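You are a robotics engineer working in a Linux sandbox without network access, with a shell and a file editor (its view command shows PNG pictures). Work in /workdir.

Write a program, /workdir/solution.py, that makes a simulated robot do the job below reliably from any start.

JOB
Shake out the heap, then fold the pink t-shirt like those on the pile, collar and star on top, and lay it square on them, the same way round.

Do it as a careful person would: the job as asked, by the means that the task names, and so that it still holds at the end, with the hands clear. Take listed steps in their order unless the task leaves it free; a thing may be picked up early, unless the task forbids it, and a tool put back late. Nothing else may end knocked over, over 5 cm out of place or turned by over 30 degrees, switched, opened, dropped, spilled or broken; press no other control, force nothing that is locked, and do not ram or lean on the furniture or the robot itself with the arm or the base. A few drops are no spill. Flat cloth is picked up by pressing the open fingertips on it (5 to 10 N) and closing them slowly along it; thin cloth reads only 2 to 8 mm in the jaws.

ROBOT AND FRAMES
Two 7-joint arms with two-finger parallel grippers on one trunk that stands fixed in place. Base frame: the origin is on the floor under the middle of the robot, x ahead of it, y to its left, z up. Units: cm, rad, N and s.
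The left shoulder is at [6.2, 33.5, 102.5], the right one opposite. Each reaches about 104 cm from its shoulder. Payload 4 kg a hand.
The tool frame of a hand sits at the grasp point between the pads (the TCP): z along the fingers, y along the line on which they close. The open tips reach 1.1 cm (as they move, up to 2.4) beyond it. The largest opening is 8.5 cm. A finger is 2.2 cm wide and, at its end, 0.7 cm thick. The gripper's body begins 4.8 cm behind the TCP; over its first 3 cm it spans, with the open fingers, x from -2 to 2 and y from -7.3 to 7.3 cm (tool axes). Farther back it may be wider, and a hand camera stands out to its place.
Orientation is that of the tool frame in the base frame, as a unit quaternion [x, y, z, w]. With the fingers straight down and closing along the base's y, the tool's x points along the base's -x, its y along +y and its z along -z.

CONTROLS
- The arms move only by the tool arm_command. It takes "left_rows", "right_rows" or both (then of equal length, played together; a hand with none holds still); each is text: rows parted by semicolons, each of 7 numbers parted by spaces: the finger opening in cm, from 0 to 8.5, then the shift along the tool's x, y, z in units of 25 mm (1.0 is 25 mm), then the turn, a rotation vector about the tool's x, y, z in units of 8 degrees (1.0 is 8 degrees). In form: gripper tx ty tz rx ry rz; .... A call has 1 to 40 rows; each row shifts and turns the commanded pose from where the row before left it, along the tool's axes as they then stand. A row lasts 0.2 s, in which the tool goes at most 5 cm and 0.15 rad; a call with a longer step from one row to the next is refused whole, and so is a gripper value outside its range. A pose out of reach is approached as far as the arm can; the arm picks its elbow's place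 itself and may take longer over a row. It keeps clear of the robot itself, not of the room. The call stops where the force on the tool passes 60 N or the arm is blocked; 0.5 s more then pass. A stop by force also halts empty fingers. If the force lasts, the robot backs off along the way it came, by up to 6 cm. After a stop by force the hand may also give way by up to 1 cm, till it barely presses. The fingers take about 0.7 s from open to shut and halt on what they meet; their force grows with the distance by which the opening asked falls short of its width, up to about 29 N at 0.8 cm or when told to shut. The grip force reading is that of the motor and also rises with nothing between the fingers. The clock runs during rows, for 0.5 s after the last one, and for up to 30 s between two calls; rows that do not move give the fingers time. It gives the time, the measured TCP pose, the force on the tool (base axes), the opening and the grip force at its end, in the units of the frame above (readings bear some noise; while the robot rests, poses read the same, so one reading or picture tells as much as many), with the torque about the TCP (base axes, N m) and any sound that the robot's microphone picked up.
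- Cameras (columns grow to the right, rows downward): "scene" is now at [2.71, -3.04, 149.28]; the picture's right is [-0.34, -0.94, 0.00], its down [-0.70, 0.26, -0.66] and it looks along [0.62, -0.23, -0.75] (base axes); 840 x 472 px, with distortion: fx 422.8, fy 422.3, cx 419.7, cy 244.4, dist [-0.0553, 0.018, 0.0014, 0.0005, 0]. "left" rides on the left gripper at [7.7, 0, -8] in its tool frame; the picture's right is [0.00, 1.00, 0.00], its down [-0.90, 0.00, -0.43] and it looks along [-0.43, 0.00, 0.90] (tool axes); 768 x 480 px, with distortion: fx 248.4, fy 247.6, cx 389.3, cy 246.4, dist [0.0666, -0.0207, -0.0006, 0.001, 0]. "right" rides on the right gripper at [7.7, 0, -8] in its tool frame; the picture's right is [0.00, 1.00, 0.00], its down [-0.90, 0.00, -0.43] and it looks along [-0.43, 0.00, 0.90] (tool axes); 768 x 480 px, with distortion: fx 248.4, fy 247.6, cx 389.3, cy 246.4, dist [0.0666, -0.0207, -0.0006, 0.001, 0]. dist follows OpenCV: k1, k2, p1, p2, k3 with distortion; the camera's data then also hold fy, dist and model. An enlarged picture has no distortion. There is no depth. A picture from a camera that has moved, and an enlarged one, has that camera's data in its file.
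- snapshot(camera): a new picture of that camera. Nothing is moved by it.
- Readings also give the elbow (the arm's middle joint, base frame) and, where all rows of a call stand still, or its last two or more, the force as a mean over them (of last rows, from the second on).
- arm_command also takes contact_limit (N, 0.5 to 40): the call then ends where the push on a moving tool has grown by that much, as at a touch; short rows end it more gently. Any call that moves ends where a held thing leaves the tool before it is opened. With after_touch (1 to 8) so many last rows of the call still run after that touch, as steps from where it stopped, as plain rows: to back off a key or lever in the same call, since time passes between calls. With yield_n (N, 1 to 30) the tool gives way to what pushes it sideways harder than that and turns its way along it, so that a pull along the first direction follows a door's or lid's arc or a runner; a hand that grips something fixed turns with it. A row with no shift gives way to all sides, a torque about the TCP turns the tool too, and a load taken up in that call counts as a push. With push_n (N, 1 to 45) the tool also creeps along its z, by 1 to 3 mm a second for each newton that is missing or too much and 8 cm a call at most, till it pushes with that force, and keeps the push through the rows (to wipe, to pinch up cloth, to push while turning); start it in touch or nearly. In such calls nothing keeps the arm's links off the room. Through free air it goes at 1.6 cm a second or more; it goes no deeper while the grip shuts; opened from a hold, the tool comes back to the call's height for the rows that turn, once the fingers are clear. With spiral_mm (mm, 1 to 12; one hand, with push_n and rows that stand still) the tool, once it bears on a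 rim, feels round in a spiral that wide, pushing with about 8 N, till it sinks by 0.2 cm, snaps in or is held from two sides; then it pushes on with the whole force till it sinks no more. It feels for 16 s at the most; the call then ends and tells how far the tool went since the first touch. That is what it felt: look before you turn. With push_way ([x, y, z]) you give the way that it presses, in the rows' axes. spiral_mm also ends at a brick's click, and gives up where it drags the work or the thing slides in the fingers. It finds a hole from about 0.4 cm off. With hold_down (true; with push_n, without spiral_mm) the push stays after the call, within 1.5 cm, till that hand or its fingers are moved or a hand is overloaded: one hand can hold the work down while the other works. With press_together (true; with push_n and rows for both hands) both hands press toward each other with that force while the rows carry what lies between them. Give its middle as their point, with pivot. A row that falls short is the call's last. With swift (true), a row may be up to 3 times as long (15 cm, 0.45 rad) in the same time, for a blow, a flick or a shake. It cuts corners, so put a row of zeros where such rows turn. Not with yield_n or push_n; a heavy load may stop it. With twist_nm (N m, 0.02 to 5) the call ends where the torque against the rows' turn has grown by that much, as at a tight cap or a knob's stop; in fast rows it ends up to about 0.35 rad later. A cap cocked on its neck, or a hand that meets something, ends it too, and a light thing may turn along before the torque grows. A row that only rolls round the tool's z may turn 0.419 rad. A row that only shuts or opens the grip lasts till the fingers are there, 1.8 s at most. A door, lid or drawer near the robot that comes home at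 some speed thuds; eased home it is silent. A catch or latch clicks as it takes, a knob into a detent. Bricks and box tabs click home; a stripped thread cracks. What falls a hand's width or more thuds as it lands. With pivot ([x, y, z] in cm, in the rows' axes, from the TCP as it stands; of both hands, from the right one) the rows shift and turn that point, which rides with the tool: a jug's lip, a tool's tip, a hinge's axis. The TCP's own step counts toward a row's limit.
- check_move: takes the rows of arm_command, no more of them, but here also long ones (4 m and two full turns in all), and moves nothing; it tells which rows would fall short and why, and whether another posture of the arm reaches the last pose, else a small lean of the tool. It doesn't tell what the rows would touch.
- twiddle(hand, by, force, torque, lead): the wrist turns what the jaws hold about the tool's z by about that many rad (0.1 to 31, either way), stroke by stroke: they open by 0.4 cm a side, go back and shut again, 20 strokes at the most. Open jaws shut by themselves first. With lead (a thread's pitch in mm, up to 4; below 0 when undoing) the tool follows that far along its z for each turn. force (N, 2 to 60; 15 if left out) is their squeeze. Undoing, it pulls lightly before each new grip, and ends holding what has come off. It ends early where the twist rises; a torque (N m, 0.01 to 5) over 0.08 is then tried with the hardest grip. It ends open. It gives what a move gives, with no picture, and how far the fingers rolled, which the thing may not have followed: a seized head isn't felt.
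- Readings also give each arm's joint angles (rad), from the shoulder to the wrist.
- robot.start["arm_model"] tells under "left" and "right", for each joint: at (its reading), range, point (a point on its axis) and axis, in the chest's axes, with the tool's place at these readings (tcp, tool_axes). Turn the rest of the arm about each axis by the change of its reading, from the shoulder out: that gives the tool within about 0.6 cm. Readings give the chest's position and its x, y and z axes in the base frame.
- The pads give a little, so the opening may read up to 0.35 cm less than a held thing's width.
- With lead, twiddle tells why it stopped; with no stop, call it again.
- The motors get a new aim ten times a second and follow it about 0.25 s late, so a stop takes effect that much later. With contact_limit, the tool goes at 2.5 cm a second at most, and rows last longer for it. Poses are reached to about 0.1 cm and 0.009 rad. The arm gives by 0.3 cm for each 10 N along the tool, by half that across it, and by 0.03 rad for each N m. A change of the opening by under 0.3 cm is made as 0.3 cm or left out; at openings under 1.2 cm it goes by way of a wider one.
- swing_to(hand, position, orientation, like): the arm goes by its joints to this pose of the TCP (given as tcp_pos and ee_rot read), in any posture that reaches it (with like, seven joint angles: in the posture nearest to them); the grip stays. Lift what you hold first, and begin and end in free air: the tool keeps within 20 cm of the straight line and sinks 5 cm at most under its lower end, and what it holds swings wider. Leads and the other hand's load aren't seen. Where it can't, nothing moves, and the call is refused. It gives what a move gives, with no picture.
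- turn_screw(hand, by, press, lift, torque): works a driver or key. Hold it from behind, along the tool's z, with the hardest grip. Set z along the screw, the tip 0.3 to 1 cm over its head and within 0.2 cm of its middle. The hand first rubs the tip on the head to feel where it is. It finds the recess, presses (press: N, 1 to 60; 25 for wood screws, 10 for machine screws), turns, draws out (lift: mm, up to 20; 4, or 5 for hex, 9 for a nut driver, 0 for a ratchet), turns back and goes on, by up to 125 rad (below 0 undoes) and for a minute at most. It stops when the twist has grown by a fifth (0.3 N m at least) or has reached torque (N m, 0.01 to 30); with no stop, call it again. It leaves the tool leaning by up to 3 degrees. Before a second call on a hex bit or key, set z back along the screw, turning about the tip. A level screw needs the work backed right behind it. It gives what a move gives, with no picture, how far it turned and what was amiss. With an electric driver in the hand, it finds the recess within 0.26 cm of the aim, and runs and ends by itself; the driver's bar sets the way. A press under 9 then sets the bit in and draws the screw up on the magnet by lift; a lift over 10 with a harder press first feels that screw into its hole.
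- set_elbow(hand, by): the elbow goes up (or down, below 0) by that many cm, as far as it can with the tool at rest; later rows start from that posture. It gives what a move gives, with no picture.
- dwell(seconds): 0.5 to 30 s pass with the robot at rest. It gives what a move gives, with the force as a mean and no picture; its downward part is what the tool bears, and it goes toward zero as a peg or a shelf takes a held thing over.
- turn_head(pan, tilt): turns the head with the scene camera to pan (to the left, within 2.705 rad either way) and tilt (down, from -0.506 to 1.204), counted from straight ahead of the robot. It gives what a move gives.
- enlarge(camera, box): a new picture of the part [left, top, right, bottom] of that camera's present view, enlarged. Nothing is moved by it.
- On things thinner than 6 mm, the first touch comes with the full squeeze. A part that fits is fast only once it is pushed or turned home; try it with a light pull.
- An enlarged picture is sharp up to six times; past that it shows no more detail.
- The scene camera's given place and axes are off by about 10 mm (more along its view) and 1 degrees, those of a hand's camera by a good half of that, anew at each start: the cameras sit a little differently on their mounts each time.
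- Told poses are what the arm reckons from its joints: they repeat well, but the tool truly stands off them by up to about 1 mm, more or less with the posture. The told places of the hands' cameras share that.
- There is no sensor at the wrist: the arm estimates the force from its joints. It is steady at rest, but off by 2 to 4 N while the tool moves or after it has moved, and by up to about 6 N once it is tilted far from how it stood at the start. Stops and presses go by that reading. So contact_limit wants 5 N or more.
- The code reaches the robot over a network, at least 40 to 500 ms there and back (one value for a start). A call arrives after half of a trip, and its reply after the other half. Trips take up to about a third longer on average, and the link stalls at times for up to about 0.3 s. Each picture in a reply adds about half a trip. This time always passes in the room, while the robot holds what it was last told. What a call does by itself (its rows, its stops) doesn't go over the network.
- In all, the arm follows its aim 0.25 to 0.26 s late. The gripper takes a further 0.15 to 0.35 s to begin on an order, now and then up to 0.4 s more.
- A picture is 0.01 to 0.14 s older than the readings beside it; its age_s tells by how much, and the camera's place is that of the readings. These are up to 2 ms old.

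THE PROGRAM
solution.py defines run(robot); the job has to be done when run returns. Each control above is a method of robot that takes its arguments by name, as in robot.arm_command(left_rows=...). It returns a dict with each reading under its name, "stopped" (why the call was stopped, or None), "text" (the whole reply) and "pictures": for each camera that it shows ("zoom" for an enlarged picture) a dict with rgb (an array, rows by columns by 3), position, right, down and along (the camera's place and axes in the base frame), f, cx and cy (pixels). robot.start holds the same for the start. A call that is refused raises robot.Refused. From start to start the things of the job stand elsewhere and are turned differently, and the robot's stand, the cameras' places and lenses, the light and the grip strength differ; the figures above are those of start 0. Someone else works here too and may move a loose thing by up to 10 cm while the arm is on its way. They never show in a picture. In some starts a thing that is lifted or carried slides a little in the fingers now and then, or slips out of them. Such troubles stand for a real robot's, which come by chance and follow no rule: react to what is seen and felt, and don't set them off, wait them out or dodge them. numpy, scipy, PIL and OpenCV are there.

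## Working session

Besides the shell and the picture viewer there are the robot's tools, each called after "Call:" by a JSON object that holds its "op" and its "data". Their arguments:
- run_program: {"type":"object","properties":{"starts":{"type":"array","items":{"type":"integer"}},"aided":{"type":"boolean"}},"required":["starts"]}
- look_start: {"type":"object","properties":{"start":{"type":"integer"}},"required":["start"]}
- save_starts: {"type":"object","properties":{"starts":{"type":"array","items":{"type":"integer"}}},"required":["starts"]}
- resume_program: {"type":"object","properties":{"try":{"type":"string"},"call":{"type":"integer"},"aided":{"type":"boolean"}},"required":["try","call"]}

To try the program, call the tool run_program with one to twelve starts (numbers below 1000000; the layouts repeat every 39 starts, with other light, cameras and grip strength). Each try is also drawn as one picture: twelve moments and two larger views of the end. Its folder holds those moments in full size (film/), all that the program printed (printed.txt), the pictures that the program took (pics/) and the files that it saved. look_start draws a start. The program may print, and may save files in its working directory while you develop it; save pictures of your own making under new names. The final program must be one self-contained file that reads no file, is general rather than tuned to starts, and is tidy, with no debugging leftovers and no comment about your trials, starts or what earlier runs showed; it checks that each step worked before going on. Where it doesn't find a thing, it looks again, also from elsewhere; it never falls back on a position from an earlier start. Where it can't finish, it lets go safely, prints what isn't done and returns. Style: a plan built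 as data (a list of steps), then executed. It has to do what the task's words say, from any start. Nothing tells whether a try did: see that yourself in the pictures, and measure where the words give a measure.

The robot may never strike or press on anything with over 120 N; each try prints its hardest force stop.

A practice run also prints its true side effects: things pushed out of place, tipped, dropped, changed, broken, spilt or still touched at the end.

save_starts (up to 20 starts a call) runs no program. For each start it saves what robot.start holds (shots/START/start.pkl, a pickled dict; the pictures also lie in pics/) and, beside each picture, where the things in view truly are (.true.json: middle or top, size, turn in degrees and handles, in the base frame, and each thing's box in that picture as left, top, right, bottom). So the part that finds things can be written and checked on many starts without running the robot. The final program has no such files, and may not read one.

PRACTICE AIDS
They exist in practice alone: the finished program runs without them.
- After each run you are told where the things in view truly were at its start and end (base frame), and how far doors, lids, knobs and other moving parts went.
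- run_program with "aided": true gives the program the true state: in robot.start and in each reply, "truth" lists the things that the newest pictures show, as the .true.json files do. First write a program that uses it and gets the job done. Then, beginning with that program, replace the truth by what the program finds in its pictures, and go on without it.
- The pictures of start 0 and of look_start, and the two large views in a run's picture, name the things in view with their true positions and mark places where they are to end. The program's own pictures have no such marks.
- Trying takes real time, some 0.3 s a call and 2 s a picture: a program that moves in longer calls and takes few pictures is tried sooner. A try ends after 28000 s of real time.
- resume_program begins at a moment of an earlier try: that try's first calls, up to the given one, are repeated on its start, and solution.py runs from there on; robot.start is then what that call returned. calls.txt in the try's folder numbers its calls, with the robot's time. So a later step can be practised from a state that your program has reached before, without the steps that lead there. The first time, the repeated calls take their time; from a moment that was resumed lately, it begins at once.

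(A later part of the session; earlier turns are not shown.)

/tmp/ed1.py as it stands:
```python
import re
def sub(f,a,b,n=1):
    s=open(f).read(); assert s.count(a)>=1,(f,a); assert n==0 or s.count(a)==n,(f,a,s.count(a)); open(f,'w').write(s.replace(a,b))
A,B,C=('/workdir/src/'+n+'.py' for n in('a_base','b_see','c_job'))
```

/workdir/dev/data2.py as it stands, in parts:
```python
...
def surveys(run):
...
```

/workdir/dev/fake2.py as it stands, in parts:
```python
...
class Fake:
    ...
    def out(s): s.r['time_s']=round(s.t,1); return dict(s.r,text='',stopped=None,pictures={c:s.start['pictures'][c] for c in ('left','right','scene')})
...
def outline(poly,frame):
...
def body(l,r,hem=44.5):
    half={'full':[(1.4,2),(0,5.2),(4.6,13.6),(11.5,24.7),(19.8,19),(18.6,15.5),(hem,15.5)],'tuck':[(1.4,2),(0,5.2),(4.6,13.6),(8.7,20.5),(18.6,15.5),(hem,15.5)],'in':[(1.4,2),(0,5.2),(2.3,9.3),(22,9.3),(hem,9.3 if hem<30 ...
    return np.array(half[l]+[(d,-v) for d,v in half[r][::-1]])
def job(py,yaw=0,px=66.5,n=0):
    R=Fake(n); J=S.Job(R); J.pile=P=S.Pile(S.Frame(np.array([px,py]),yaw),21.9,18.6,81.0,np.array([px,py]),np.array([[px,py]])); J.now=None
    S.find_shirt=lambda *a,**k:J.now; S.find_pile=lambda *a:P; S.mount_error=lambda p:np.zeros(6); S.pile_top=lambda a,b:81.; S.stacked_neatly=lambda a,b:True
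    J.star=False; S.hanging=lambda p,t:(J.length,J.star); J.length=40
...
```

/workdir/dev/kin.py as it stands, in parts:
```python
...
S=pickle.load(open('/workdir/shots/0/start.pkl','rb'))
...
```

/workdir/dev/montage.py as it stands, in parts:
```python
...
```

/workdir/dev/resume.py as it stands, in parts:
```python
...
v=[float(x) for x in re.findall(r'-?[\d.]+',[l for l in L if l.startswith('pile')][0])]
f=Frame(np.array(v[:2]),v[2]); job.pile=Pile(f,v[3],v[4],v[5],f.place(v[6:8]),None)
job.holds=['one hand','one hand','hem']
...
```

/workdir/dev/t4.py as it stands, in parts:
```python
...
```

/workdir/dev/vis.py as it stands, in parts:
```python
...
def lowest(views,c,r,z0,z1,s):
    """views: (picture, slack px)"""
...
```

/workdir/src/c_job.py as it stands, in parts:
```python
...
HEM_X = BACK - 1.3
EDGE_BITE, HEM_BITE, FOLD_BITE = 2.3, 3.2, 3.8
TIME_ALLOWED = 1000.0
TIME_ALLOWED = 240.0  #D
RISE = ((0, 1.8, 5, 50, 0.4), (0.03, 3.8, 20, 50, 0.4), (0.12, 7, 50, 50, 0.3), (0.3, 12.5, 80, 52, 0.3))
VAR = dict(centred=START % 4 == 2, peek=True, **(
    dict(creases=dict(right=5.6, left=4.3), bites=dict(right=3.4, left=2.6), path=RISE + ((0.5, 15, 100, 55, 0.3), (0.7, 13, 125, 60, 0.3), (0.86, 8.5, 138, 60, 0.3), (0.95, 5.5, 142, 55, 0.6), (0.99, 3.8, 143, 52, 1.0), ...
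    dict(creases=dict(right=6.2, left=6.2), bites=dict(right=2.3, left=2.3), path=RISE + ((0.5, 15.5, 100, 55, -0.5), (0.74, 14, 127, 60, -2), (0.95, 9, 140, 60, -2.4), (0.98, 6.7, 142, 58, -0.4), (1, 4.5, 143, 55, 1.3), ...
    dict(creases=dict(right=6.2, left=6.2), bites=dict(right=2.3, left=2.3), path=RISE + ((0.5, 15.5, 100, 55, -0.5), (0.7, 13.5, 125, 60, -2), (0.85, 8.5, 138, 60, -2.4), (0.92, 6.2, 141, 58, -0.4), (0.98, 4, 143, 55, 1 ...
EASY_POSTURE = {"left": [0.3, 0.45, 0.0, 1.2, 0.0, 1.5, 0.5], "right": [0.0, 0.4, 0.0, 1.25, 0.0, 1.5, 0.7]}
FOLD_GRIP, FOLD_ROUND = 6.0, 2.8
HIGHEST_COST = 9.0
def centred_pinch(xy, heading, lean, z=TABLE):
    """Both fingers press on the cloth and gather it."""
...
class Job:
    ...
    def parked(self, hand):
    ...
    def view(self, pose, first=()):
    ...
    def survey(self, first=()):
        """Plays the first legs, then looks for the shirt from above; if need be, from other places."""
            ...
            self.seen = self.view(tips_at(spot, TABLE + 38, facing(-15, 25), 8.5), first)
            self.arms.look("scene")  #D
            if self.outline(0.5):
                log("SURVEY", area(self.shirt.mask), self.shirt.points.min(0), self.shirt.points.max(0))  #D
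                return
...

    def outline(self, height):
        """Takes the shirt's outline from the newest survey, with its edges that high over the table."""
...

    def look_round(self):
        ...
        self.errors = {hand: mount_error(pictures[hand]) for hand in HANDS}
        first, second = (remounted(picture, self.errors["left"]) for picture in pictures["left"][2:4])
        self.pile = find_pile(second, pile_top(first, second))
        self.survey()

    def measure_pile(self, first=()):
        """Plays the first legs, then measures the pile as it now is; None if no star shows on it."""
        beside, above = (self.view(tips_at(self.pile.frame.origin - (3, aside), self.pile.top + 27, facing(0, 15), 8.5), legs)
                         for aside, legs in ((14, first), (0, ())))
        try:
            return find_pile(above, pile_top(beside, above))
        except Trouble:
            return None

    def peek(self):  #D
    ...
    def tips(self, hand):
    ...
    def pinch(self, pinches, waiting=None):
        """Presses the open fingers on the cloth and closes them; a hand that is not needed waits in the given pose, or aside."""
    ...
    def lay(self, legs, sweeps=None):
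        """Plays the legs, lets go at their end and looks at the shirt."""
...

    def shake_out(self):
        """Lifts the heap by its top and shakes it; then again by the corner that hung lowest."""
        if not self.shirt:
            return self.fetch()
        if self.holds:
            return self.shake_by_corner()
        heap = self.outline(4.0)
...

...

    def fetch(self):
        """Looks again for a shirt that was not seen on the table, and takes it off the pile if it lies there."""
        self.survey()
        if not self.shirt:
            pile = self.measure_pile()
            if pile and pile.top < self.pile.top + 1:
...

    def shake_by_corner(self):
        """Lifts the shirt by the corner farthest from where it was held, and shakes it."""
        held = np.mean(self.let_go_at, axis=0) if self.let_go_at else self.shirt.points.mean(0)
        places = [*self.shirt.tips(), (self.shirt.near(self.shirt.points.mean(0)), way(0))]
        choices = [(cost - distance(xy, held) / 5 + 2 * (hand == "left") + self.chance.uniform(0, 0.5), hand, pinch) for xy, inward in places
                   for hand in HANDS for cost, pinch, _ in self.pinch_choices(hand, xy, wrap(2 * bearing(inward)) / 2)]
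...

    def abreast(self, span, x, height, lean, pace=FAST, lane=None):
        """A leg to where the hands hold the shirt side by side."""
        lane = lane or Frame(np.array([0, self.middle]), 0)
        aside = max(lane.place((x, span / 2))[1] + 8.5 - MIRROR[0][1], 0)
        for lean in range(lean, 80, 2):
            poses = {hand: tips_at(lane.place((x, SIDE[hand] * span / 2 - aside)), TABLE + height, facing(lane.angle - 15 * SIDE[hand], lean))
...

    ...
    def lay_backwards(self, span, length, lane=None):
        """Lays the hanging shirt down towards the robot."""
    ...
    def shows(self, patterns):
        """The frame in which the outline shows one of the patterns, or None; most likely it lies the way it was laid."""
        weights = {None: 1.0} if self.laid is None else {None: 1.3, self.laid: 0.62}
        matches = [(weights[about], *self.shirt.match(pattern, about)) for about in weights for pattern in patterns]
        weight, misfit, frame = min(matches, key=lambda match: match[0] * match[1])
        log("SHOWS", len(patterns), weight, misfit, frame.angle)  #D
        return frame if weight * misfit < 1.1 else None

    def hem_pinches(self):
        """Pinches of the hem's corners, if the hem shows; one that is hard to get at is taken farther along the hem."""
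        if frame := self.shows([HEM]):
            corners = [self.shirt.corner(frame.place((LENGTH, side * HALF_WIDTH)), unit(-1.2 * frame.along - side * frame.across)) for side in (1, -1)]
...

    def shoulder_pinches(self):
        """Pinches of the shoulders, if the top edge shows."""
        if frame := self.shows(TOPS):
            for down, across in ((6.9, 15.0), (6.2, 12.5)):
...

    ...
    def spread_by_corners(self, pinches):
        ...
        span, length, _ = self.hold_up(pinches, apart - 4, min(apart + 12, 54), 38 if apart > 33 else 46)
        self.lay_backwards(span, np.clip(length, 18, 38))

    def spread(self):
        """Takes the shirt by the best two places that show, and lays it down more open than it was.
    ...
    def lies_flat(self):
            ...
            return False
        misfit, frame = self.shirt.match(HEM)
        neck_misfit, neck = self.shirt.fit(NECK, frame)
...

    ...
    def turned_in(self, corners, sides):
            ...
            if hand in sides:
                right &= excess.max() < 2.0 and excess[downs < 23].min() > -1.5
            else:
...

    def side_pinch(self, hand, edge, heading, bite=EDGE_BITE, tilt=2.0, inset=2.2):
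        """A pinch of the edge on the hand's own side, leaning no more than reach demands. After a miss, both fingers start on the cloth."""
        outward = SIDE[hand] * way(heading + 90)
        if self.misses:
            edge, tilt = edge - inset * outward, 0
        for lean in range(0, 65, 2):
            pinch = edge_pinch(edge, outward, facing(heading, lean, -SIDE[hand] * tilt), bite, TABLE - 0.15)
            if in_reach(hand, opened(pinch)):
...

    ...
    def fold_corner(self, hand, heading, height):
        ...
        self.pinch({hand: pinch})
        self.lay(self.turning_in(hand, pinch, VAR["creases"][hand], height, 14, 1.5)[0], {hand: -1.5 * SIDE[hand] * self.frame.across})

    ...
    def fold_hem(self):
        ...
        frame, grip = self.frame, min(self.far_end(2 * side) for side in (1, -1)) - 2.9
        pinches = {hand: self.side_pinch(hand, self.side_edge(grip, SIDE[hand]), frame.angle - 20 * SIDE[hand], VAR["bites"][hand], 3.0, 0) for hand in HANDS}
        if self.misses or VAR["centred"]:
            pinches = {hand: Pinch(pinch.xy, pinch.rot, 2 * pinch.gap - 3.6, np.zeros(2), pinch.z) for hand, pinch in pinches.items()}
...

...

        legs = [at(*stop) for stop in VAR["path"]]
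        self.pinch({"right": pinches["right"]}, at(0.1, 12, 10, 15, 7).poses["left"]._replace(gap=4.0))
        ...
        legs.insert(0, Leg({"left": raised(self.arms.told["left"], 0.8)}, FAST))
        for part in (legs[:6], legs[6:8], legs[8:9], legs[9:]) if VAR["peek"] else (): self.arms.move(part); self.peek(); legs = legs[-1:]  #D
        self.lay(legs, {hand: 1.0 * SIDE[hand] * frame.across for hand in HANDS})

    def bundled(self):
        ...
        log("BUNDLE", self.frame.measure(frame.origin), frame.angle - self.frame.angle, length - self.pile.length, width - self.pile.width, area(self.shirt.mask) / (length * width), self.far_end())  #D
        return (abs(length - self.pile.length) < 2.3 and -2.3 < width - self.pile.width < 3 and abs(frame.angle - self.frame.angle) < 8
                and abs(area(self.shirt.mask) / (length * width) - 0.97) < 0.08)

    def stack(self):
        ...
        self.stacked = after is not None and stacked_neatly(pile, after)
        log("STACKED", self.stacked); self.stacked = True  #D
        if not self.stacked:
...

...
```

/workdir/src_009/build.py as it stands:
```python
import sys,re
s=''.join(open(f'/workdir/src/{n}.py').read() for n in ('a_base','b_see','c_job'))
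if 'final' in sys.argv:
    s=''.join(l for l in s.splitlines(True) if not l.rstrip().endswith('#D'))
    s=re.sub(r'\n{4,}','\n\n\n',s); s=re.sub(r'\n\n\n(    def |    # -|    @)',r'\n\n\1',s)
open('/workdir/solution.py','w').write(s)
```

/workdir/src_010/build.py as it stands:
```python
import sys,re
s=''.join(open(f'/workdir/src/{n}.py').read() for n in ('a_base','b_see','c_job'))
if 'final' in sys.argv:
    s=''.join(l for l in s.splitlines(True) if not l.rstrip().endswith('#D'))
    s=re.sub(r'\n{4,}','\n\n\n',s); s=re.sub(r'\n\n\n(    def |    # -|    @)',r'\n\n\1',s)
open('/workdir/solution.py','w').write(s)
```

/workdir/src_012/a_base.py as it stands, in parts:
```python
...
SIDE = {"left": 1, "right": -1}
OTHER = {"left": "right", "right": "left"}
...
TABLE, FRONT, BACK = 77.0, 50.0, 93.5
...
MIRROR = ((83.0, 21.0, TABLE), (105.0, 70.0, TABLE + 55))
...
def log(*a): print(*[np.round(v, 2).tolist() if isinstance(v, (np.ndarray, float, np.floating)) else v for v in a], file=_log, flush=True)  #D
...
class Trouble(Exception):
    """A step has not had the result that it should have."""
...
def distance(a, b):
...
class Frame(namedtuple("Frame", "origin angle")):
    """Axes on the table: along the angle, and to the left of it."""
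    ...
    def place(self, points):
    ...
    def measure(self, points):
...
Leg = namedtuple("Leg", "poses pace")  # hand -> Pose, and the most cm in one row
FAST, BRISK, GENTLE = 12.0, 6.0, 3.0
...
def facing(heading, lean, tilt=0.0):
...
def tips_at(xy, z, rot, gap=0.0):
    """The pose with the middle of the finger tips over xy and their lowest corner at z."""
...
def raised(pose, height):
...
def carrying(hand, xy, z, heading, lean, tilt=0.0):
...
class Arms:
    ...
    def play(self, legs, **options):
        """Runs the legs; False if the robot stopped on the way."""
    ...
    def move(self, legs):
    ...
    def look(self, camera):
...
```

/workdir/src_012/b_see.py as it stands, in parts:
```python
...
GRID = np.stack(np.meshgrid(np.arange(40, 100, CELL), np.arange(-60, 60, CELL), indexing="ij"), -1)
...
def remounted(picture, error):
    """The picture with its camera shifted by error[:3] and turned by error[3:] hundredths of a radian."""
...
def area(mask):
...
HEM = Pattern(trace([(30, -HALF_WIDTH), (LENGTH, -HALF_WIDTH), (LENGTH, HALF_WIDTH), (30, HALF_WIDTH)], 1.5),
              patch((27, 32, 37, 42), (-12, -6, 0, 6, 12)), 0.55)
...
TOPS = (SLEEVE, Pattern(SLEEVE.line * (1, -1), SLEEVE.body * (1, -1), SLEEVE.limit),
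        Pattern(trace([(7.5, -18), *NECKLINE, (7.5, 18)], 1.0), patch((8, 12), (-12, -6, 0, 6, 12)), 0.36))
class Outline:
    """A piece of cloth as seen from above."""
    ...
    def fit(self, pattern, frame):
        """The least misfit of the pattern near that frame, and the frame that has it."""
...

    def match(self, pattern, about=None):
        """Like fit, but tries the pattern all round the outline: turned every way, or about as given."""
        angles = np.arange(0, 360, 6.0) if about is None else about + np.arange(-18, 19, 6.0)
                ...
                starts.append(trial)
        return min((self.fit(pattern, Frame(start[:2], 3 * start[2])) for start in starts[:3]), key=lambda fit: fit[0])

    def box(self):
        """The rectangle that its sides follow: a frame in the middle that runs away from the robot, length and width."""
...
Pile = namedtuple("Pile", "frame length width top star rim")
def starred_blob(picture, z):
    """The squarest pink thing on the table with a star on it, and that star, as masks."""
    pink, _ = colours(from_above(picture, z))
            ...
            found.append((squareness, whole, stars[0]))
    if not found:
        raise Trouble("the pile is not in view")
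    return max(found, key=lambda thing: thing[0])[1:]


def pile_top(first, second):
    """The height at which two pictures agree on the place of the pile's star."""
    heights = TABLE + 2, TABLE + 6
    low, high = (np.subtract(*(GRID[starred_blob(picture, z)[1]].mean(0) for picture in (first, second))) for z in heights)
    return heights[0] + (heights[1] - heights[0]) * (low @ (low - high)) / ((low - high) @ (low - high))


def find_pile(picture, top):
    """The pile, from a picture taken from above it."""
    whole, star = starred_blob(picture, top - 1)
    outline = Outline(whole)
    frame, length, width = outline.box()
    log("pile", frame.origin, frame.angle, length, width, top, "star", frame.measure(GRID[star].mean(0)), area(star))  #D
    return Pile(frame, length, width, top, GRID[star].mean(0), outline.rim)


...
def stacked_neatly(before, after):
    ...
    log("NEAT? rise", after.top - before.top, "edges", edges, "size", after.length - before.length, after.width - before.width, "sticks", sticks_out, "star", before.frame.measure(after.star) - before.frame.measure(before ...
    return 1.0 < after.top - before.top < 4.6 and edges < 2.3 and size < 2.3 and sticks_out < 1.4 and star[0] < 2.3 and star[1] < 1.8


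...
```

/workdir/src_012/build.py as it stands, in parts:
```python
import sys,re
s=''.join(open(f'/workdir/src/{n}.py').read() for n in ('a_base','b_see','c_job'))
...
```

```bash
cd /workdir; cp -r src src_012b; python - <<'E'
exec(open('/tmp/ed1.py').read())
import re
s=open(C).read()
a=s.index('RISE = (');b=s.index('EASY_POSTURE')
s=s[:a]+'''# The way of the hem over the fold: share of the way, height, pitch and tilt of the hands, and how far they spread.
# They come together as the hem swings over and part as it lands, which keeps its corners tucked in.
HEM_PATH = ((0, 1.8, 5, 50, 0.4), (0.03, 3.8, 20, 50, 0.4), (0.12, 7, 50, 50, 0.3), (0.3, 12.5, 80, 52, 0.3), (0.5, 15.5, 100, 55, -0.5),
            (0.7, 13.5, 125, 60, -2), (0.85, 8.5, 138, 60, -2.4), (0.92, 6.2, 141, 58, -0.4), (0.98, 4, 143, 55, 1.3), (1, 2.6, 143, 50, 2.2))
'''+s[b:]
open(C,'w').write(s)
sub(C,'EDGE_BITE, HEM_BITE, FOLD_BITE = 2.3, 3.2, 3.8','EDGE_BITE, FOLD_BITE = 2.3, 3.8')
sub(C,'TIME_ALLOWED = 240.0  #D','TIME_ALLOWED = 300.0  #D')
sub(C,'FOLD_GRIP, FOLD_ROUND = 6.0, 2.8','CORNER_FOLD, FOLD_GRIP, FOLD_ROUND = 6.0, 6.0, 2.8')
sub(C,'VAR["creases"][hand]','CORNER_FOLD')
sub(C,'VAR["bites"][hand], 3.0, 0)','3.0, 0)')
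sub(C,'def side_pinch(self, hand, edge, heading, bite=EDGE_BITE, tilt=2.0, inset=2.2):','def side_pinch(self, hand, edge, heading, tilt=2.0, inset=2.2):')
sub(C,'-SIDE[hand] * tilt), bite, TABLE - 0.15)','-SIDE[hand] * tilt), EDGE_BITE, TABLE - 0.15)')
sub(C,'if self.misses or VAR["centred"]:','if self.misses:')
sub(C,'VAR["path"]','HEM_PATH')
sub(C,'''        for part in (legs[:6], legs[6:8], legs[8:9], legs[9:]) if VAR["peek"] else (): self.arms.move(part); self.peek(); legs = legs[-1:]  #D\n''','')
sub(C,'excess[downs < 23].min() > -1.5','excess[downs < 23].min() > -2.2')
# pile limit
sub(C,'''        lane = lane or Frame(np.array([0, self.middle]), 0)
        aside = max(lane.place((x, span / 2))[1] + 8.5 - MIRROR[0][1], 0)
''','''        leftmost = MIRROR[0][1] - 8.5 if lane else min(MIRROR[0][1] - 8.5, self.pile_edge - 5)
        lane = lane or Frame(np.array([0, self.middle]), 0)
        aside = max(lane.place((x, span / 2))[1] - leftmost, 0)
''')
sub(C,'self.lay_backwards(span, np.clip(length, 18, 38))','self.lay_backwards(min(span, self.pile_edge + 31), np.clip(length, 18, 38))')
# single
sub(C,'''        held = np.mean(self.let_go_at, axis=0) if self.let_go_at else self.shirt.points.mean(0)
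''','''        held = self.let_go_at or [self.shirt.points.mean(0)]
''')
sub(C,'cost - distance(xy, held) / 5','cost - distance(xy, held).min() / 5')
# several matches
sub(B,'''    def match(self, pattern, about=None):
        """Like fit, but tries the pattern all round the outline: turned every way, or about as given."""''','''    def matches(self, pattern, about=None):
        """The best fits of the pattern all round the outline: turned every way, or about as given."""''')
sub(B,'return min((self.fit(pattern, Frame(start[:2], 3 * start[2])) for start in starts[:3]), key=lambda fit: fit[0])','return sorted((self.fit(pattern, Frame(start[:2], 3 * start[2])) for start in starts[:3]), key=lambda fit: fit[0])')
sub(C,'misfit, frame = self.shirt.match(HEM)','misfit, frame = self.shirt.matches(HEM)[0]')
sub(C,'''        """The frame in which the outline shows one of the patterns, or None; most likely it lies the way it was laid."""''','''        """The frames in which the outline shows one of the patterns, the likeliest first; mostly it lies the way it was laid."""''')
sub(C,'''        matches = [(weights[about], *self.shirt.match(pattern, about)) for about in weights for pattern in patterns]
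        weight, misfit, frame = min(matches, key=lambda match: match[0] * match[1])
        log("SHOWS", len(patterns), weight, misfit, frame.angle)  #D
        return frame if weight * misfit < 1.1 else None
''','''        matches = sorted(((weights[about] * misfit, frame) for about in weights for pattern in patterns
                          for misfit, frame in self.shirt.matches(pattern, about)), key=lambda match: match[0])
        log("SHOWS", len(patterns), [(round(float(m), 2), round(f.angle)) for m, f in matches[:3]])  #D
        return [frame for misfit, frame in matches[:3] if misfit < 1.1]
''')
sub(C,'if frame := self.shows([HEM]):','for frame in self.shows([HEM]):')
sub(C,'if frame := self.shows(TOPS):','for frame in self.shows(TOPS):')
# limits
sub(B,'return 1.0 < after.top - before.top < 4.6 and edges < 2.3 and size < 2.3 and sticks_out < 1.4 and star[0] < 2.3 and star[1] < 1.8',
      'return 1.0 < after.top - before.top < 4.7 and edges < 2.3 and size < 2.3 and sticks_out < 1.4 and star[0] < 5.5 and star[1] < 2.2')
sub(C,'''        return (abs(length - self.pile.length) < 2.3 and -2.3 < width - self.pile.width < 3 and abs(frame.angle - self.frame.angle) < 8
                and abs(area(self.shirt.mask) / (length * width) - 0.97) < 0.08)''','''        return (-3.6 < length - self.pile.length < 0.8 and abs(width - self.pile.width) < 2.2 and abs(frame.angle - self.frame.angle) < 8
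                and 0.91 < area(self.shirt.mask) / (length * width) < 1.04)''')
sub(C,'''        log("STACKED", self.stacked); self.stacked = True  #D''','''        log("STACKED", self.stacked)  #D''')
# snag
sub(C,'''    def shake_out(self):
        """Lifts the heap by its top and shakes it; then again by the corner that hung lowest."""
        if not self.shirt:
            return self.fetch()
''','''    def shake_out(self):
        """Lifts the heap by its top and shakes it; then again by the corner that hung lowest."""
        if not self.on_table():
            return self.fetch()
''')
sub(C,'''        if not self.shirt:
            return self.fetch()
        self.outline(0.5)
''','''        if not self.on_table():
            return self.fetch()
''')
sub(C,'''    def fetch(self):
        """Looks again for a shirt that was not seen on the table, and takes it off the pile if it lies there."""
        self.survey()
        if not self.shirt:
''','''    def on_table(self):
        """Whether the shirt was seen, and not in the air in front of the table."""
        return self.outline(0.5) and self.shirt.points[:, 0].min() > FRONT - 8

    def fetch(self):
        """Looks again for a shirt that was not seen on the table, and takes it off the pile or off a finger if it is there."""
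        self.survey()
        if self.shirt and not self.on_table():
            foremost = self.shirt.points[self.shirt.points[:, 0] <= FRONT - 8]
            self.pull_free("right" if foremost[:, 1].mean() < -30 else "left")
        elif not self.shirt:
''')
sub(C,'''    def shake_by_corner(self):''','''    def pull_free(self, hand):
        """Trails a shirt that has caught on a finger over the table, pins it with the other hand and pulls the finger out."""
        other, side = OTHER[hand], SIDE[hand]
        trail = [carrying(hand, (62, -10 + side * y), TABLE + height, -25 * side, 20, -15 * side)._replace(gap=4.0)
                 for y, height in ((12, 54), (-14, 50), (-14, 38), (0, 18), (14, 7))]
        self.arms.move([Leg({other: self.parked(other)}, FAST)] + [Leg({hand: pose}, 8.0) for pose in trail])
        self.peek()  #D
        self.pinch({other: centred_pinch(np.array([62.0, -10 - 6 * side]), 40 * side, 20)}, trail[-1])
        self.peek()  #D
        self.arms.play([Leg({hand: raised(trail[-1], 34)}, BRISK)], contact_limit=35)
        self.peek()  #D
        self.lay([Leg({other: raised(self.arms.told[other], 0.3)}, FAST)])

    def shake_by_corner(self):''')
E
python src/build.py; sed -i "s/np.mean(list(S.VAR\['creases'\].values()))/S.CORNER_FOLD/" dev/fake2.py; sed -i 's/^VAR.update(cfg.get(.var.,{})); //' dev/resume.py; cat dev/resume.py | tail -4
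cat > dev/t12.py <<'E'
from fake2 import *
S.log=lambda *a:None
for py,yaw,px,n in ((22.5,0,65.5,22),(39,-8,68,0),(25,-11,68,39)):
    R,J=job(py,yaw,px,n)
    for h in S.HANDS:
        R.tag='free '+h; J.pull_free(h)
    for span,length in ((50,20),(42,30),(34,38)):
        R.tag=f'wide {span}'; J.arms.move([J.abreast(span,S.HANG_X,38,25)]); print(J.tips('left'),J.tips('right')); J.lay_backwards(min(span,J.pile_edge+31),length)
E
cd dev; python t12.py; python t4.py | tail -30
```

```text
    job.seen=data2.pic([e for e in data2.surveys(base) if e['call']==cfg['flat']][0]); log('flat',job.lies_flat())
index=cfg['index']; G['TIME_ALLOWED']=0 if index>2 else 1000
if 'stop' in cfg: del PLAN[cfg['stop']:]
job.survey()
[ 64.01085743   7.69709076 115.44077489] [ 64.01085743 -42.29709076 115.44077489]
[ 64.01085743   7.69709076 115.44077489] [ 64.01085743 -34.29709076 115.44077489]
[ 64.01085743   7.69709076 115.44077489] [ 64.01085743 -26.29709076 115.44077489]
[ 64.01085743  12.49709076 115.44077489] [ 64.01085743 -37.49709076 115.44077489]
[ 64.01085743  12.49709076 115.44077489] [ 64.01085743 -29.49709076 115.44077489]
   !!! wide 42 room 0.7 left 4 [89.0, 13.0, 111.0] [0.24, 0.87, 0.05, 0.58, -0.09, 0.91, 0.06]
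[ 64.01085743  12.49709076 115.44077489] [ 64.01085743 -21.49709076 115.44077489]
   !!! wide 34 room 0.5 left 4 [89.0, 13.0, 119.0] [0.24, 0.77, 0.05, 0.63, -0.09, 0.82, 0.07]
[ 64.01085743   8.27859946 115.44077489] [ 64.01085743 -41.71558207 115.44077489]
[ 64.01085743   8.27859946 115.44077489] [ 64.01085743 -33.71558207 115.44077489]
[ 64.01085743   8.27859946 115.44077489] [ 64.01085743 -25.71558207 115.44077489]
== 22.5 0 full
   times [17. 13. 12. 19. 20.] [ 46.1 -11.7] 8.0
== 39 -8 full
   times [17. 13. 12. 19. 21.] [47.7 -3. ] 0.0
== 39 11 full
   times [17. 13. 12. 19. 21.] [47.7 -3. ] 0.0
== 25 -11 full
   !!! stack room 0.1 left 15 [78.0, 31.0, 105.0] [-0.46, 1.02, -0.85, 0.64, 0.04, 1.35, -1.19]
   !!! stack room 0.2 left 0 [77.0, 31.0, 102.0] [-0.45, 1.04, -0.82, 0.65, 0.03, 1.35, -1.19]
   times [17. 13. 12. 19. 20.] [ 46.3 -11. ] 7.1
== 23.4 5 full
   times [17. 13. 12. 19. 20.] [ 46.1 -11.7] 8.0
== 26 7 full
   times [17. 13. 12. 19. 20.] [46.7 -9.1] 4.6
== 28 0 full
   times [17. 13. 12. 19. 20.] [47.7 -5.5] 0.0
```

```bash
cd /workdir; cat > dev/t13.py <<'E'
import sys,re,glob; sys.path.insert(0,'/workdir/dev'); sys.path.insert(0,'/workdir')
import numpy as np, data2, solution as S
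S.log=lambda *a:None
for run in sorted(glob.glob('/workdir/runs/012_*')):
    L=open(run+'/log.txt').read().splitlines()
    v=[float(x) for x in re.findall(r'-?[\d.]+',[l for l in L if l.startswith('pile')][0])]
    f=S.Frame(np.array(v[:2]),v[2]); star=f.place(v[6:8]); out=[]
    for e in data2.surveys(run):
        try: out.append(round(float(S.distance(S.GRID[S.starred_blob(data2.pic(e),v[5]-1)[1]].mean(0),star)),1))
        except S.Trouble: out.append(None)
    print(run[-2:],v[1],out)
E
python dev/t13.py
```

```text
47 35.89 [0.8, 0.8, 0.8, 0.8, 0.8, 0.8, 0.8, 0.8, 0.8, 0.8, 0.8, 0.8, 0.8]
48 35.58 [0.8, 0.8, 0.8, 0.8, 0.8, 0.8, 0.8, 0.8, 0.8, 0.8]
49 37.98 [0.9, 0.9, 0.8, 0.9, 0.9, 0.8, 0.9, 0.9, 0.9, 0.9, 0.9, 0.9]
50 27.27 [1.0, 1.0, 1.0, 1.0, 1.0, 1.0, 1.0, 1.0, 1.0, 1.0, 1.0, 1.0, 1.0, 1.0, 1.0, 1.0, 1.0, 1.0, 1.0, 1.0, 1.0, 1.0, 1.0, 1.0, 1.0, 1.0, 1.0, 1.0]
51 28.55 [0.9, 0.9, 0.9, 0.9, 1.0, 1.0, 1.0, 1.0, 0.9, 0.9, 1.0, 1.0]
52 23.4 [0.9, 0.9, 0.9, None, 2.9, 2.9, 2.9, 2.9, 2.9, 2.9, 2.9, 2.9, 2.9, 2.9, 2.9, 2.9, 2.9]
53 31.79 [0.9, 0.9, 0.8, 0.8, 0.8, 0.8, 0.8, 0.8, 0.8, 0.9, 0.9, 0.9]
54 24.32 [1.0, 0.9, 1.0, 1.0, 0.9, 0.9, 0.9, 0.9, 0.9, 0.9, 1.0, 0.9, 1.0, 0.9, 0.9, 0.9, 0.9]
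55 22.59 [1.0, 1.0, 1.0, 3.4, 3.4, 3.4, 3.4, 3.4, 3.4, 3.4, 3.4, 3.4, 3.4, 3.4]
56 27.8 [1.0, 1.0, 1.0, 0.9, 0.9, 0.9, 0.9, 0.9, 0.9, 0.9, 0.9, 1.0]
57 33.72 [0.7, 0.7, 0.7, 0.7, 0.7, 0.7, 0.7, 0.7, 0.7, 0.7, 0.7, 0.7]
58 28.84 [0.9, 0.8, 0.9, 0.9, 0.8, 0.9, 0.8, 0.8, 0.8, 0.8, 0.8, 0.8, 0.8, 0.8]
```

```bash
cd /workdir; python - <<'E'
exec(open('/tmp/ed1.py').read())
sub(C,'''            self.arms.look("scene")  #D
            if self.outline(0.5):''','''            self.arms.look("scene")  #D
            self.follow_pile()
            if self.outline(0.5):''')
sub(C,'''    def outline(self, height):''','''    def follow_pile(self):
        """Measures the pile anew if the survey shows that it has been moved."""
        found = starred_blob(self.seen, self.pile.top)
        if found and 2 < distance(GRID[found[1]].mean(0), self.pile.star) < 14:
            log("PILE MOVED")  #D
            pile = self.measure_pile()
            if pile and abs(pile.top - self.pile.top) < 1:
                self.pile = pile

    def outline(self, height):''')
sub(B,'''    """The squarest pink thing on the table with a star on it, and that star, as masks."""''','''    """The squarest pink thing on the table with a star on it, and that star, as masks; or None."""''')
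sub(B,'''    if not found:
        raise Trouble("the pile is not in view")
    return max(found, key=lambda thing: thing[0])[1:]


def pile_top(first, second):
    """The height at which two pictures agree on the place of the pile's star."""
    heights = TABLE + 2, TABLE + 6
    low, high = (np.subtract(*(GRID[starred_blob(picture, z)[1]].mean(0) for picture in (first, second))) for z in heights)
    return heights[0] + (heights[1] - heights[0]) * (low @ (low - high)) / ((low - high) @ (low - high))


def find_pile(picture, top):
    """The pile, from a picture taken from above it."""
    whole, star = starred_blob(picture, top - 1)
    outline = Outline(whole)
    frame, length, width = outline.box()
    log("pile", frame.origin, frame.angle, length, width, top, "star", frame.measure(GRID[star].mean(0)), area(star))  #D
    return Pile(frame, length, width, top, GRID[star].mean(0), outline.rim)
''','''    return max(found, key=lambda thing: thing[0])[1:] if found else None


def find_pile(beside, above):
    """The pile in two pictures, or None. Its top is at the height where they agree on the place of its star."""
    heights = TABLE + 2, TABLE + 6
    views = [starred_blob(picture, z) for z in heights for picture in (beside, above)]
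    if not all(views):
        return None
    stars = [GRID[star].mean(0) for _, star in views]
    low, high = stars[0] - stars[1], stars[2] - stars[3]
    top = heights[0] + (heights[1] - heights[0]) * (low @ (low - high)) / ((low - high) @ (low - high))
    found = starred_blob(above, top - 1)
    if not found:
        return None
    outline, star = Outline(found[0]), GRID[found[1]].mean(0)
    frame, length, width = outline.box()
    log("pile", frame.origin, frame.angle, length, width, top, "star", frame.measure(star), area(found[1]))  #D
    return Pile(frame, length, width, top, star, outline.rim)
''')
sub(C,'''        first, second = (remounted(picture, self.errors["left"]) for picture in pictures["left"][2:4])
        self.pile = find_pile(second, pile_top(first, second))
        self.survey()
''','''        views = [remounted(picture, self.errors["left"]) for picture in pictures["left"]]
        self.pile = find_pile(views[2], views[3]) or find_pile(views[4], views[2])
        if not self.pile:
            raise Trouble("the pile is not in view")
        self.survey()
''')
sub(C,'''        beside, above = (self.view(tips_at(self.pile.frame.origin - (3, aside), self.pile.top + 27, facing(0, 15), 8.5), legs)
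                         for aside, legs in ((14, first), (0, ())))
        try:
            return find_pile(above, pile_top(beside, above))
        except Trouble:
            return None
''','''        return find_pile(*(self.view(tips_at(self.pile.frame.origin - (3, aside), self.pile.top + 27, facing(0, 15), 8.5), legs)
                           for aside, legs in ((14, first), (0, ()))))
''')
sub(C,'leftmost = MIRROR[0][1] - 8.5 if lane else min(MIRROR[0][1] - 8.5, self.pile_edge - 5)','leftmost = MIRROR[0][1] - 8.5 if lane else min(MIRROR[0][1] - 9.5, self.pile_edge - 5)')
E
python src/build.py; sed -i 's/S.pile_top=lambda a,b:81.; /S.starred_blob=lambda a,b:None; /' dev/fake2.py; cd dev; python t12.py | grep '!!!'; python t7.py 0 2 | tail -30; sed -i 's/job.pile=Pile(f,v\[3\],v\[4\],v\[5\],f.place(v\[6:8\]),None)/job.pile=Pile(f,v[3],v[4],v[5],f.place(v[6:8]),None)/' resume.py
echo '{"50":{"run":"012_start50","index":2}}' > resume.json; sed -i "s/G\['TIME_ALLOWED'\]=0 if index>2 else 1000/G['TIME_ALLOWED']=cfg.get('time',0)/" resume.py; echo '{"50":{"run":"012_start50","index":2,"time":160}}' > resume.json; cat resume.py
```

```text
Setback: an arm stopped on its way, or the cloth slipped
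TROUBLE an arm stopped on its way, or the cloth slipped
STEP spread it face down 291.6
   !!!  wrist 0.22 left 9 [89.0, -9.0, 79.0] [0.22, 1.41, -0.54, 0.7, -0.0, 0.22, 0.66]
STEP spread it face down 310.3
STEP spread it face down 322.8
STEP spread it face down 335.5
STEP spread it face down 351.8
   !!!  room 0.5 left 4 [89.0, 13.0, 119.0] [0.24, 0.77, 0.03, 0.63, -0.08, 0.82, 0.06]
STEP spread it face down 367.5
STEP turn the right corner in 380.2
TROUBLE back to spreading from turn the right corner in
STEP spread it face down 388.8
STEP turn the right corner in 406.9
TROUBLE back to spreading from turn the right corner in
STEP spread it face down 415.5
   !!!  wrist 0.22 left 9 [89.0, -9.0, 79.0] [0.22, 1.41, -0.55, 0.69, 0.02, 0.22, 0.65]
STEP spread it face down 434.2
STEP spread it face down 446.7
   !!!  room 0.5 left 4 [89.0, 13.0, 119.0] [0.24, 0.77, 0.03, 0.63, -0.07, 0.82, 0.06]
STEP spread it face down 462.4
   !!!  room 0.5 left 4 [89.0, 13.0, 119.0] [0.24, 0.77, 0.03, 0.63, -0.08, 0.82, 0.06]
Setback: an arm stopped on its way, or the cloth slipped
TROUBLE an arm stopped on its way, or the cloth slipped
STEP spread it face down 478.8
STEP spread it face down 494.9
Setback: an arm stopped on its way, or the cloth slipped
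TROUBLE an arm stopped on its way, or the cloth slipped
Not done: spread it face down; turn the right corner in; turn the left corner in; fold the right side in; fold the left side in; fold the hem to the collar; lay it on the pile; take the hands away
end 517.4999999999999
import sys,re,json; sys.path.insert(0,'/workdir/dev'); import data2
cfg=json.load(open('/workdir/dev/resume.json'))[str(START)]
base='/workdir/runs/'+cfg['run']; L=open(base+'/log.txt').read().splitlines()
job.errors=dict(zip(HANDS,[np.array(json.loads(l[6:l.index(']')+1])) for l in L if l.startswith('mount')]))
v=[float(x) for x in re.findall(r'-?[\d.]+',[l for l in L if l.startswith('pile')][0])]
f=Frame(np.array(v[:2]),v[2]); job.pile=Pile(f,v[3],v[4],v[5],f.place(v[6:8]),None)
job.holds=['one hand','one hand','hem']
for l in L:
    if l.startswith(('mount','pile')): log(l)
    if l.startswith('pile'): break
if 'flat' in cfg:
    job.seen=data2.pic([e for e in data2.surveys(base) if e['call']==cfg['flat']][0]); log('flat',job.lies_flat())
index=cfg['index']; G['TIME_ALLOWED']=cfg.get('time',0)
if 'stop' in cfg: del PLAN[cfg['stop']:]
job.survey()
```

Call:
{"op": "resume_program", "data": {"try": "012_start50", "call": 53, "aided": true}}

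```text
start 50: the program ran to its end; ended at 182 s after 30 calls; force stops 1, the hardest at 60 N; side effects: wj tee is still touched; picture: runs/013_start50/film.png
truly, at the start (base frame, cm): pink t-shirt middle [62.9, -24.8, 79.7], its own corners (two of the hem, then the upper outer ends) [[62.6, -23.8, 77.1], [61.5, -29.6, 77.1], [60.7, -33.5, 77.2], [64.7, -15.8, 77.1]], the middle of its top edge [55.2, -32.2, 77.3], 24% lying open; folded pink t-shirt middle [66.9, 27.2, 80.1], turned -92.0 degrees; folded pink t-shirt middle [66.7, 27.3, 78.0], turned -95.0 degrees
truly, at the end (base frame, cm): pink t-shirt middle [49.2, -38.9, 85.7], its own corners (two of the hem, then the upper outer ends) [[49.6, -42.0, 73.0], [52.9, -40.5, 77.1], [46.6, -43.1, 109.0], [49.8, -30.4, 71.6]], the middle of its top edge [43.9, -43.8, 90.1], 14% lying open; folded pink t-shirt middle [66.9, 27.2, 80.1], turned -92.0 degrees; folded pink t-shirt middle [66.7, 27.3, 78.0], turned -95.0 degrees; dust extractor switch middle [73.1, -54.0, 79.9], turned to -18.0 degrees (shut -18.0, open 18.0); green towel middle [66.1, -65.9, 79.7], its own corners [[68.4, -59.2, 77.3], [55.0, -66.3, 77.3], [56.1, -64.7, 81.3], [81.4, -66.7, 80.5]], 23% lying open; make-up mirror middle [88.2, 40.5, 99.5], turned -90.0 degrees; worn gel swatch middle [84.2, -40.5, 84.7], turned -90.0 degrees
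truly, parts that move: dust extractor switch turns from -18 (shut) to 18 (open) degrees: -18 at the start, -18 to -18 on the way, -18 at the end; dust extractor drawer slides from 0 (shut) to 160 (open) mm: -0 at the start, -0 to -0 on the way, -0 at the end; make-up mirror switch turns from -18 (shut) to 18 (open) degrees: -18 at the start, -18 to -18 on the way, -18 at the end; nail cupboard right door turns from 0 (shut) to 100 (open) degrees: 0 at the start, 0 to 0 on the way, 0 at the end
Setback: an arm stopped on its way, or the cloth slipped
Not done: spread it face down; turn the right corner in; turn the left corner in; fold the right side in; fold the left side in; fold the hem to the collar; lay it on the pile; take the hands away
```

```bash
cd /workdir; grep -v "^  T" runs/013_start50/log.txt | cut -c1-280; ls runs/013_start50/pics; python dev/montage.py view/s13.png 3 660 $(ls runs/013_start50/pics/*_zoom.png runs/013_start50/pics/*_scene.png | grep -v 000_ | sort)
```

```text
mount [-0.01, 0.31, 0.76, -1.31, 0.25, 0.93] 715 611
mount [0.44, 0.45, 0.46, 0.27, -0.62, -0.18] 403 258
pile [66.21, 27.27] -3.29 21.8 18.6 80.6 star [-2.39, -0.06] 41.31
#1 t=139.6 n=2 real=7  l:[57.59, -3.82, 116.36] g8.51 F[-1.1, 2.1, 3.4] q[1.335, -0.396] r:[49.63, -45.25, 111.43] g8.51 F[-0.9, 1.2, -1.0] q[1.199, 0.791]
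  P 2 snapshot left
  P 3 snapshot scene
SURVEY 452.12 [40.0, -60.0] [60.0, -27.0]
STEP spread it face down 139.6
#4 t=141.4 n=2 real=6  l:[57.59, -3.82, 116.36] g8.51 F[-1.1, 1.9, 3.4] q[1.335, -0.396] r:[49.64, -45.24, 111.43] g8.51 F[-1.0, 1.5, -0.9] q[1.199, 0.791]
  P 5 snapshot left
  P 6 snapshot scene
SURVEY 456.69 [40.0, -60.0] [60.0, -27.0]
#7 t=148.8 n=22 real=31  l:[49.74, 35.12, 111.38] g8.51 F[-1.5, 2.0, 2.3] q[1.152, 0.602] r:[61.46, -24.81, 86.76] g4.0 F[-1.3, 1.4, -0.2] q[0.665, 0.424]
  P 8 enlarge scene
PINCH {'left': ([62.8, -4.7], [0.26, -0.22, -0.94], -40)}
#9 t=153.4 n=14 real=28  l:[62.22, -4.29, 80.0] g0.33 F[-2.9, 1.6, 8.3] q[0.541, 0.339] r:[61.45, -24.89, 86.78] g4.0 F[-1.3, 1.5, -2.2] q[0.665, 0.428]
  P 10 enlarge scene
#11 t=155.6 n=6 real=20 stopped in row 6 (left hand): the force on the tool passed its limit a r:[61.64, -24.98, 110.58] g4.0 F[-0.6, 2.0, -1.1] q[1.274, 0.305]
  P 12 enlarge scene
#13 t=159.1 n=12 real=21  l:[57.55, -3.72, 117.15] g8.51 F[-0.7, 2.6, 3.4] q[1.337, -0.326] r:[49.56, -45.15, 111.24] g8.51 F[-1.5, 2.1, -1.4] q[1.194, 0.764]
  P 14 snapshot left
  P 15 snapshot scene
SURVEY 475.88 [40.0, -60.0] [59.25, -21.25]
STEP spread it face down 159.1
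#16 t=160.9 n=2 real=7  l:[57.59, -3.69, 117.12] g8.51 F[-0.8, 2.7, 3.2] q[1.337, -0.326] r:[49.56, -45.13, 111.26] g8.51 F[-2.0, 2.5, -1.7] q[1.194, 0.764]
  P 17 snapshot left
  P 18 snapshot scene
SURVEY 475.44 [40.0, -60.0] [59.25, -21.25]
#19 t=167.5 n=22 real=36  l:[49.6, 35.18, 111.74] g8.51 F[-1.5, 3.2, 4.5] q[1.157, 0.623] r:[61.4, -24.91, 86.55] g4.03 F[0.0, 1.8, -1.3] q[0.649, 0.354]
  P 20 enlarge scene
PINCH {'left': ([62.8, -4.7], [0.26, -0.22, -0.94], -40)}
#21 t=171.9 n=14 real=25  l:[62.46, -4.27, 80.38] g0.22 F[-1.3, 1.6, 6.2] q[0.574, 0.483] r:[61.46, -24.91, 86.57] g4.03 F[-1.0, 2.3, -2.0] q[0.651, 0.349]
  P 22 enlarge scene
#23 t=174.0 n=6 real=13 stopped in row 5 (right hand): the force on the tool changed by as muc r:[60.94, -23.45, 104.0] g4.03 F[0.9, 8.0, -14.3] q[1.131, 0.265]
  P 24 enlarge scene
#25 t=177.7 n=12 real=23  l:[56.35, -4.18, 120.03] g8.51 F[-1.1, 2.9, 2.8] q[1.306, -0.262] r:[49.65, -45.57, 111.64] g8.47 F[-1.9, 2.3, -1.2] q[1.203, 0.764]
   MISSED 3.84 {'left': [57.6, -3.9, 116.4], 'right': [49.7, -45.1, 111.3]} []
   TWIST 0.08
TROUBLE an arm stopped on its way, or the cloth slipped
  P 26 enlarge scene
#27 t=179.1 n=2 real=7  l:[57.59, -3.92, 116.34] g8.51 F[-1.5, 1.8, 3.4] q[1.344, -0.246] r:[49.65, -45.11, 111.35] g8.47 F[-2.1, 0.6, -1.3] q[1.187, 0.728]
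  P 28 snapshot left
  P 29 snapshot scene
SURVEY 384.56 [40.0, -60.0] [56.75, -26.75]
#30 t=181.8 n=4 real=18  l:[49.47, 35.22, 111.25] g8.51 F[-1.8, 2.5, 1.9] q[1.157, 0.651] r:[49.66, -45.1, 111.3] g8.47 F[-0.7, -0.1, -1.0] q[1.189, 0.724]
074_left.json
074_left.png
075_scene.json
075_scene.png
077_left.json
077_left.png
078_scene.json
078_scene.png
080_zoom.json
080_zoom.png
083_zoom.json
083_zoom.png
085_zoom.json
085_zoom.png
087_left.json
087_left.png
088_scene.json
088_scene.png
090_left.json
090_left.png
091_scene.json
091_scene.png
093_zoom.json
093_zoom.png
096_zoom.json
096_zoom.png
098_zoom.json
098_zoom.png
100_zoom.json
100_zoom.png
102_left.json
102_left.png
103_scene.json
103_scene.png
```

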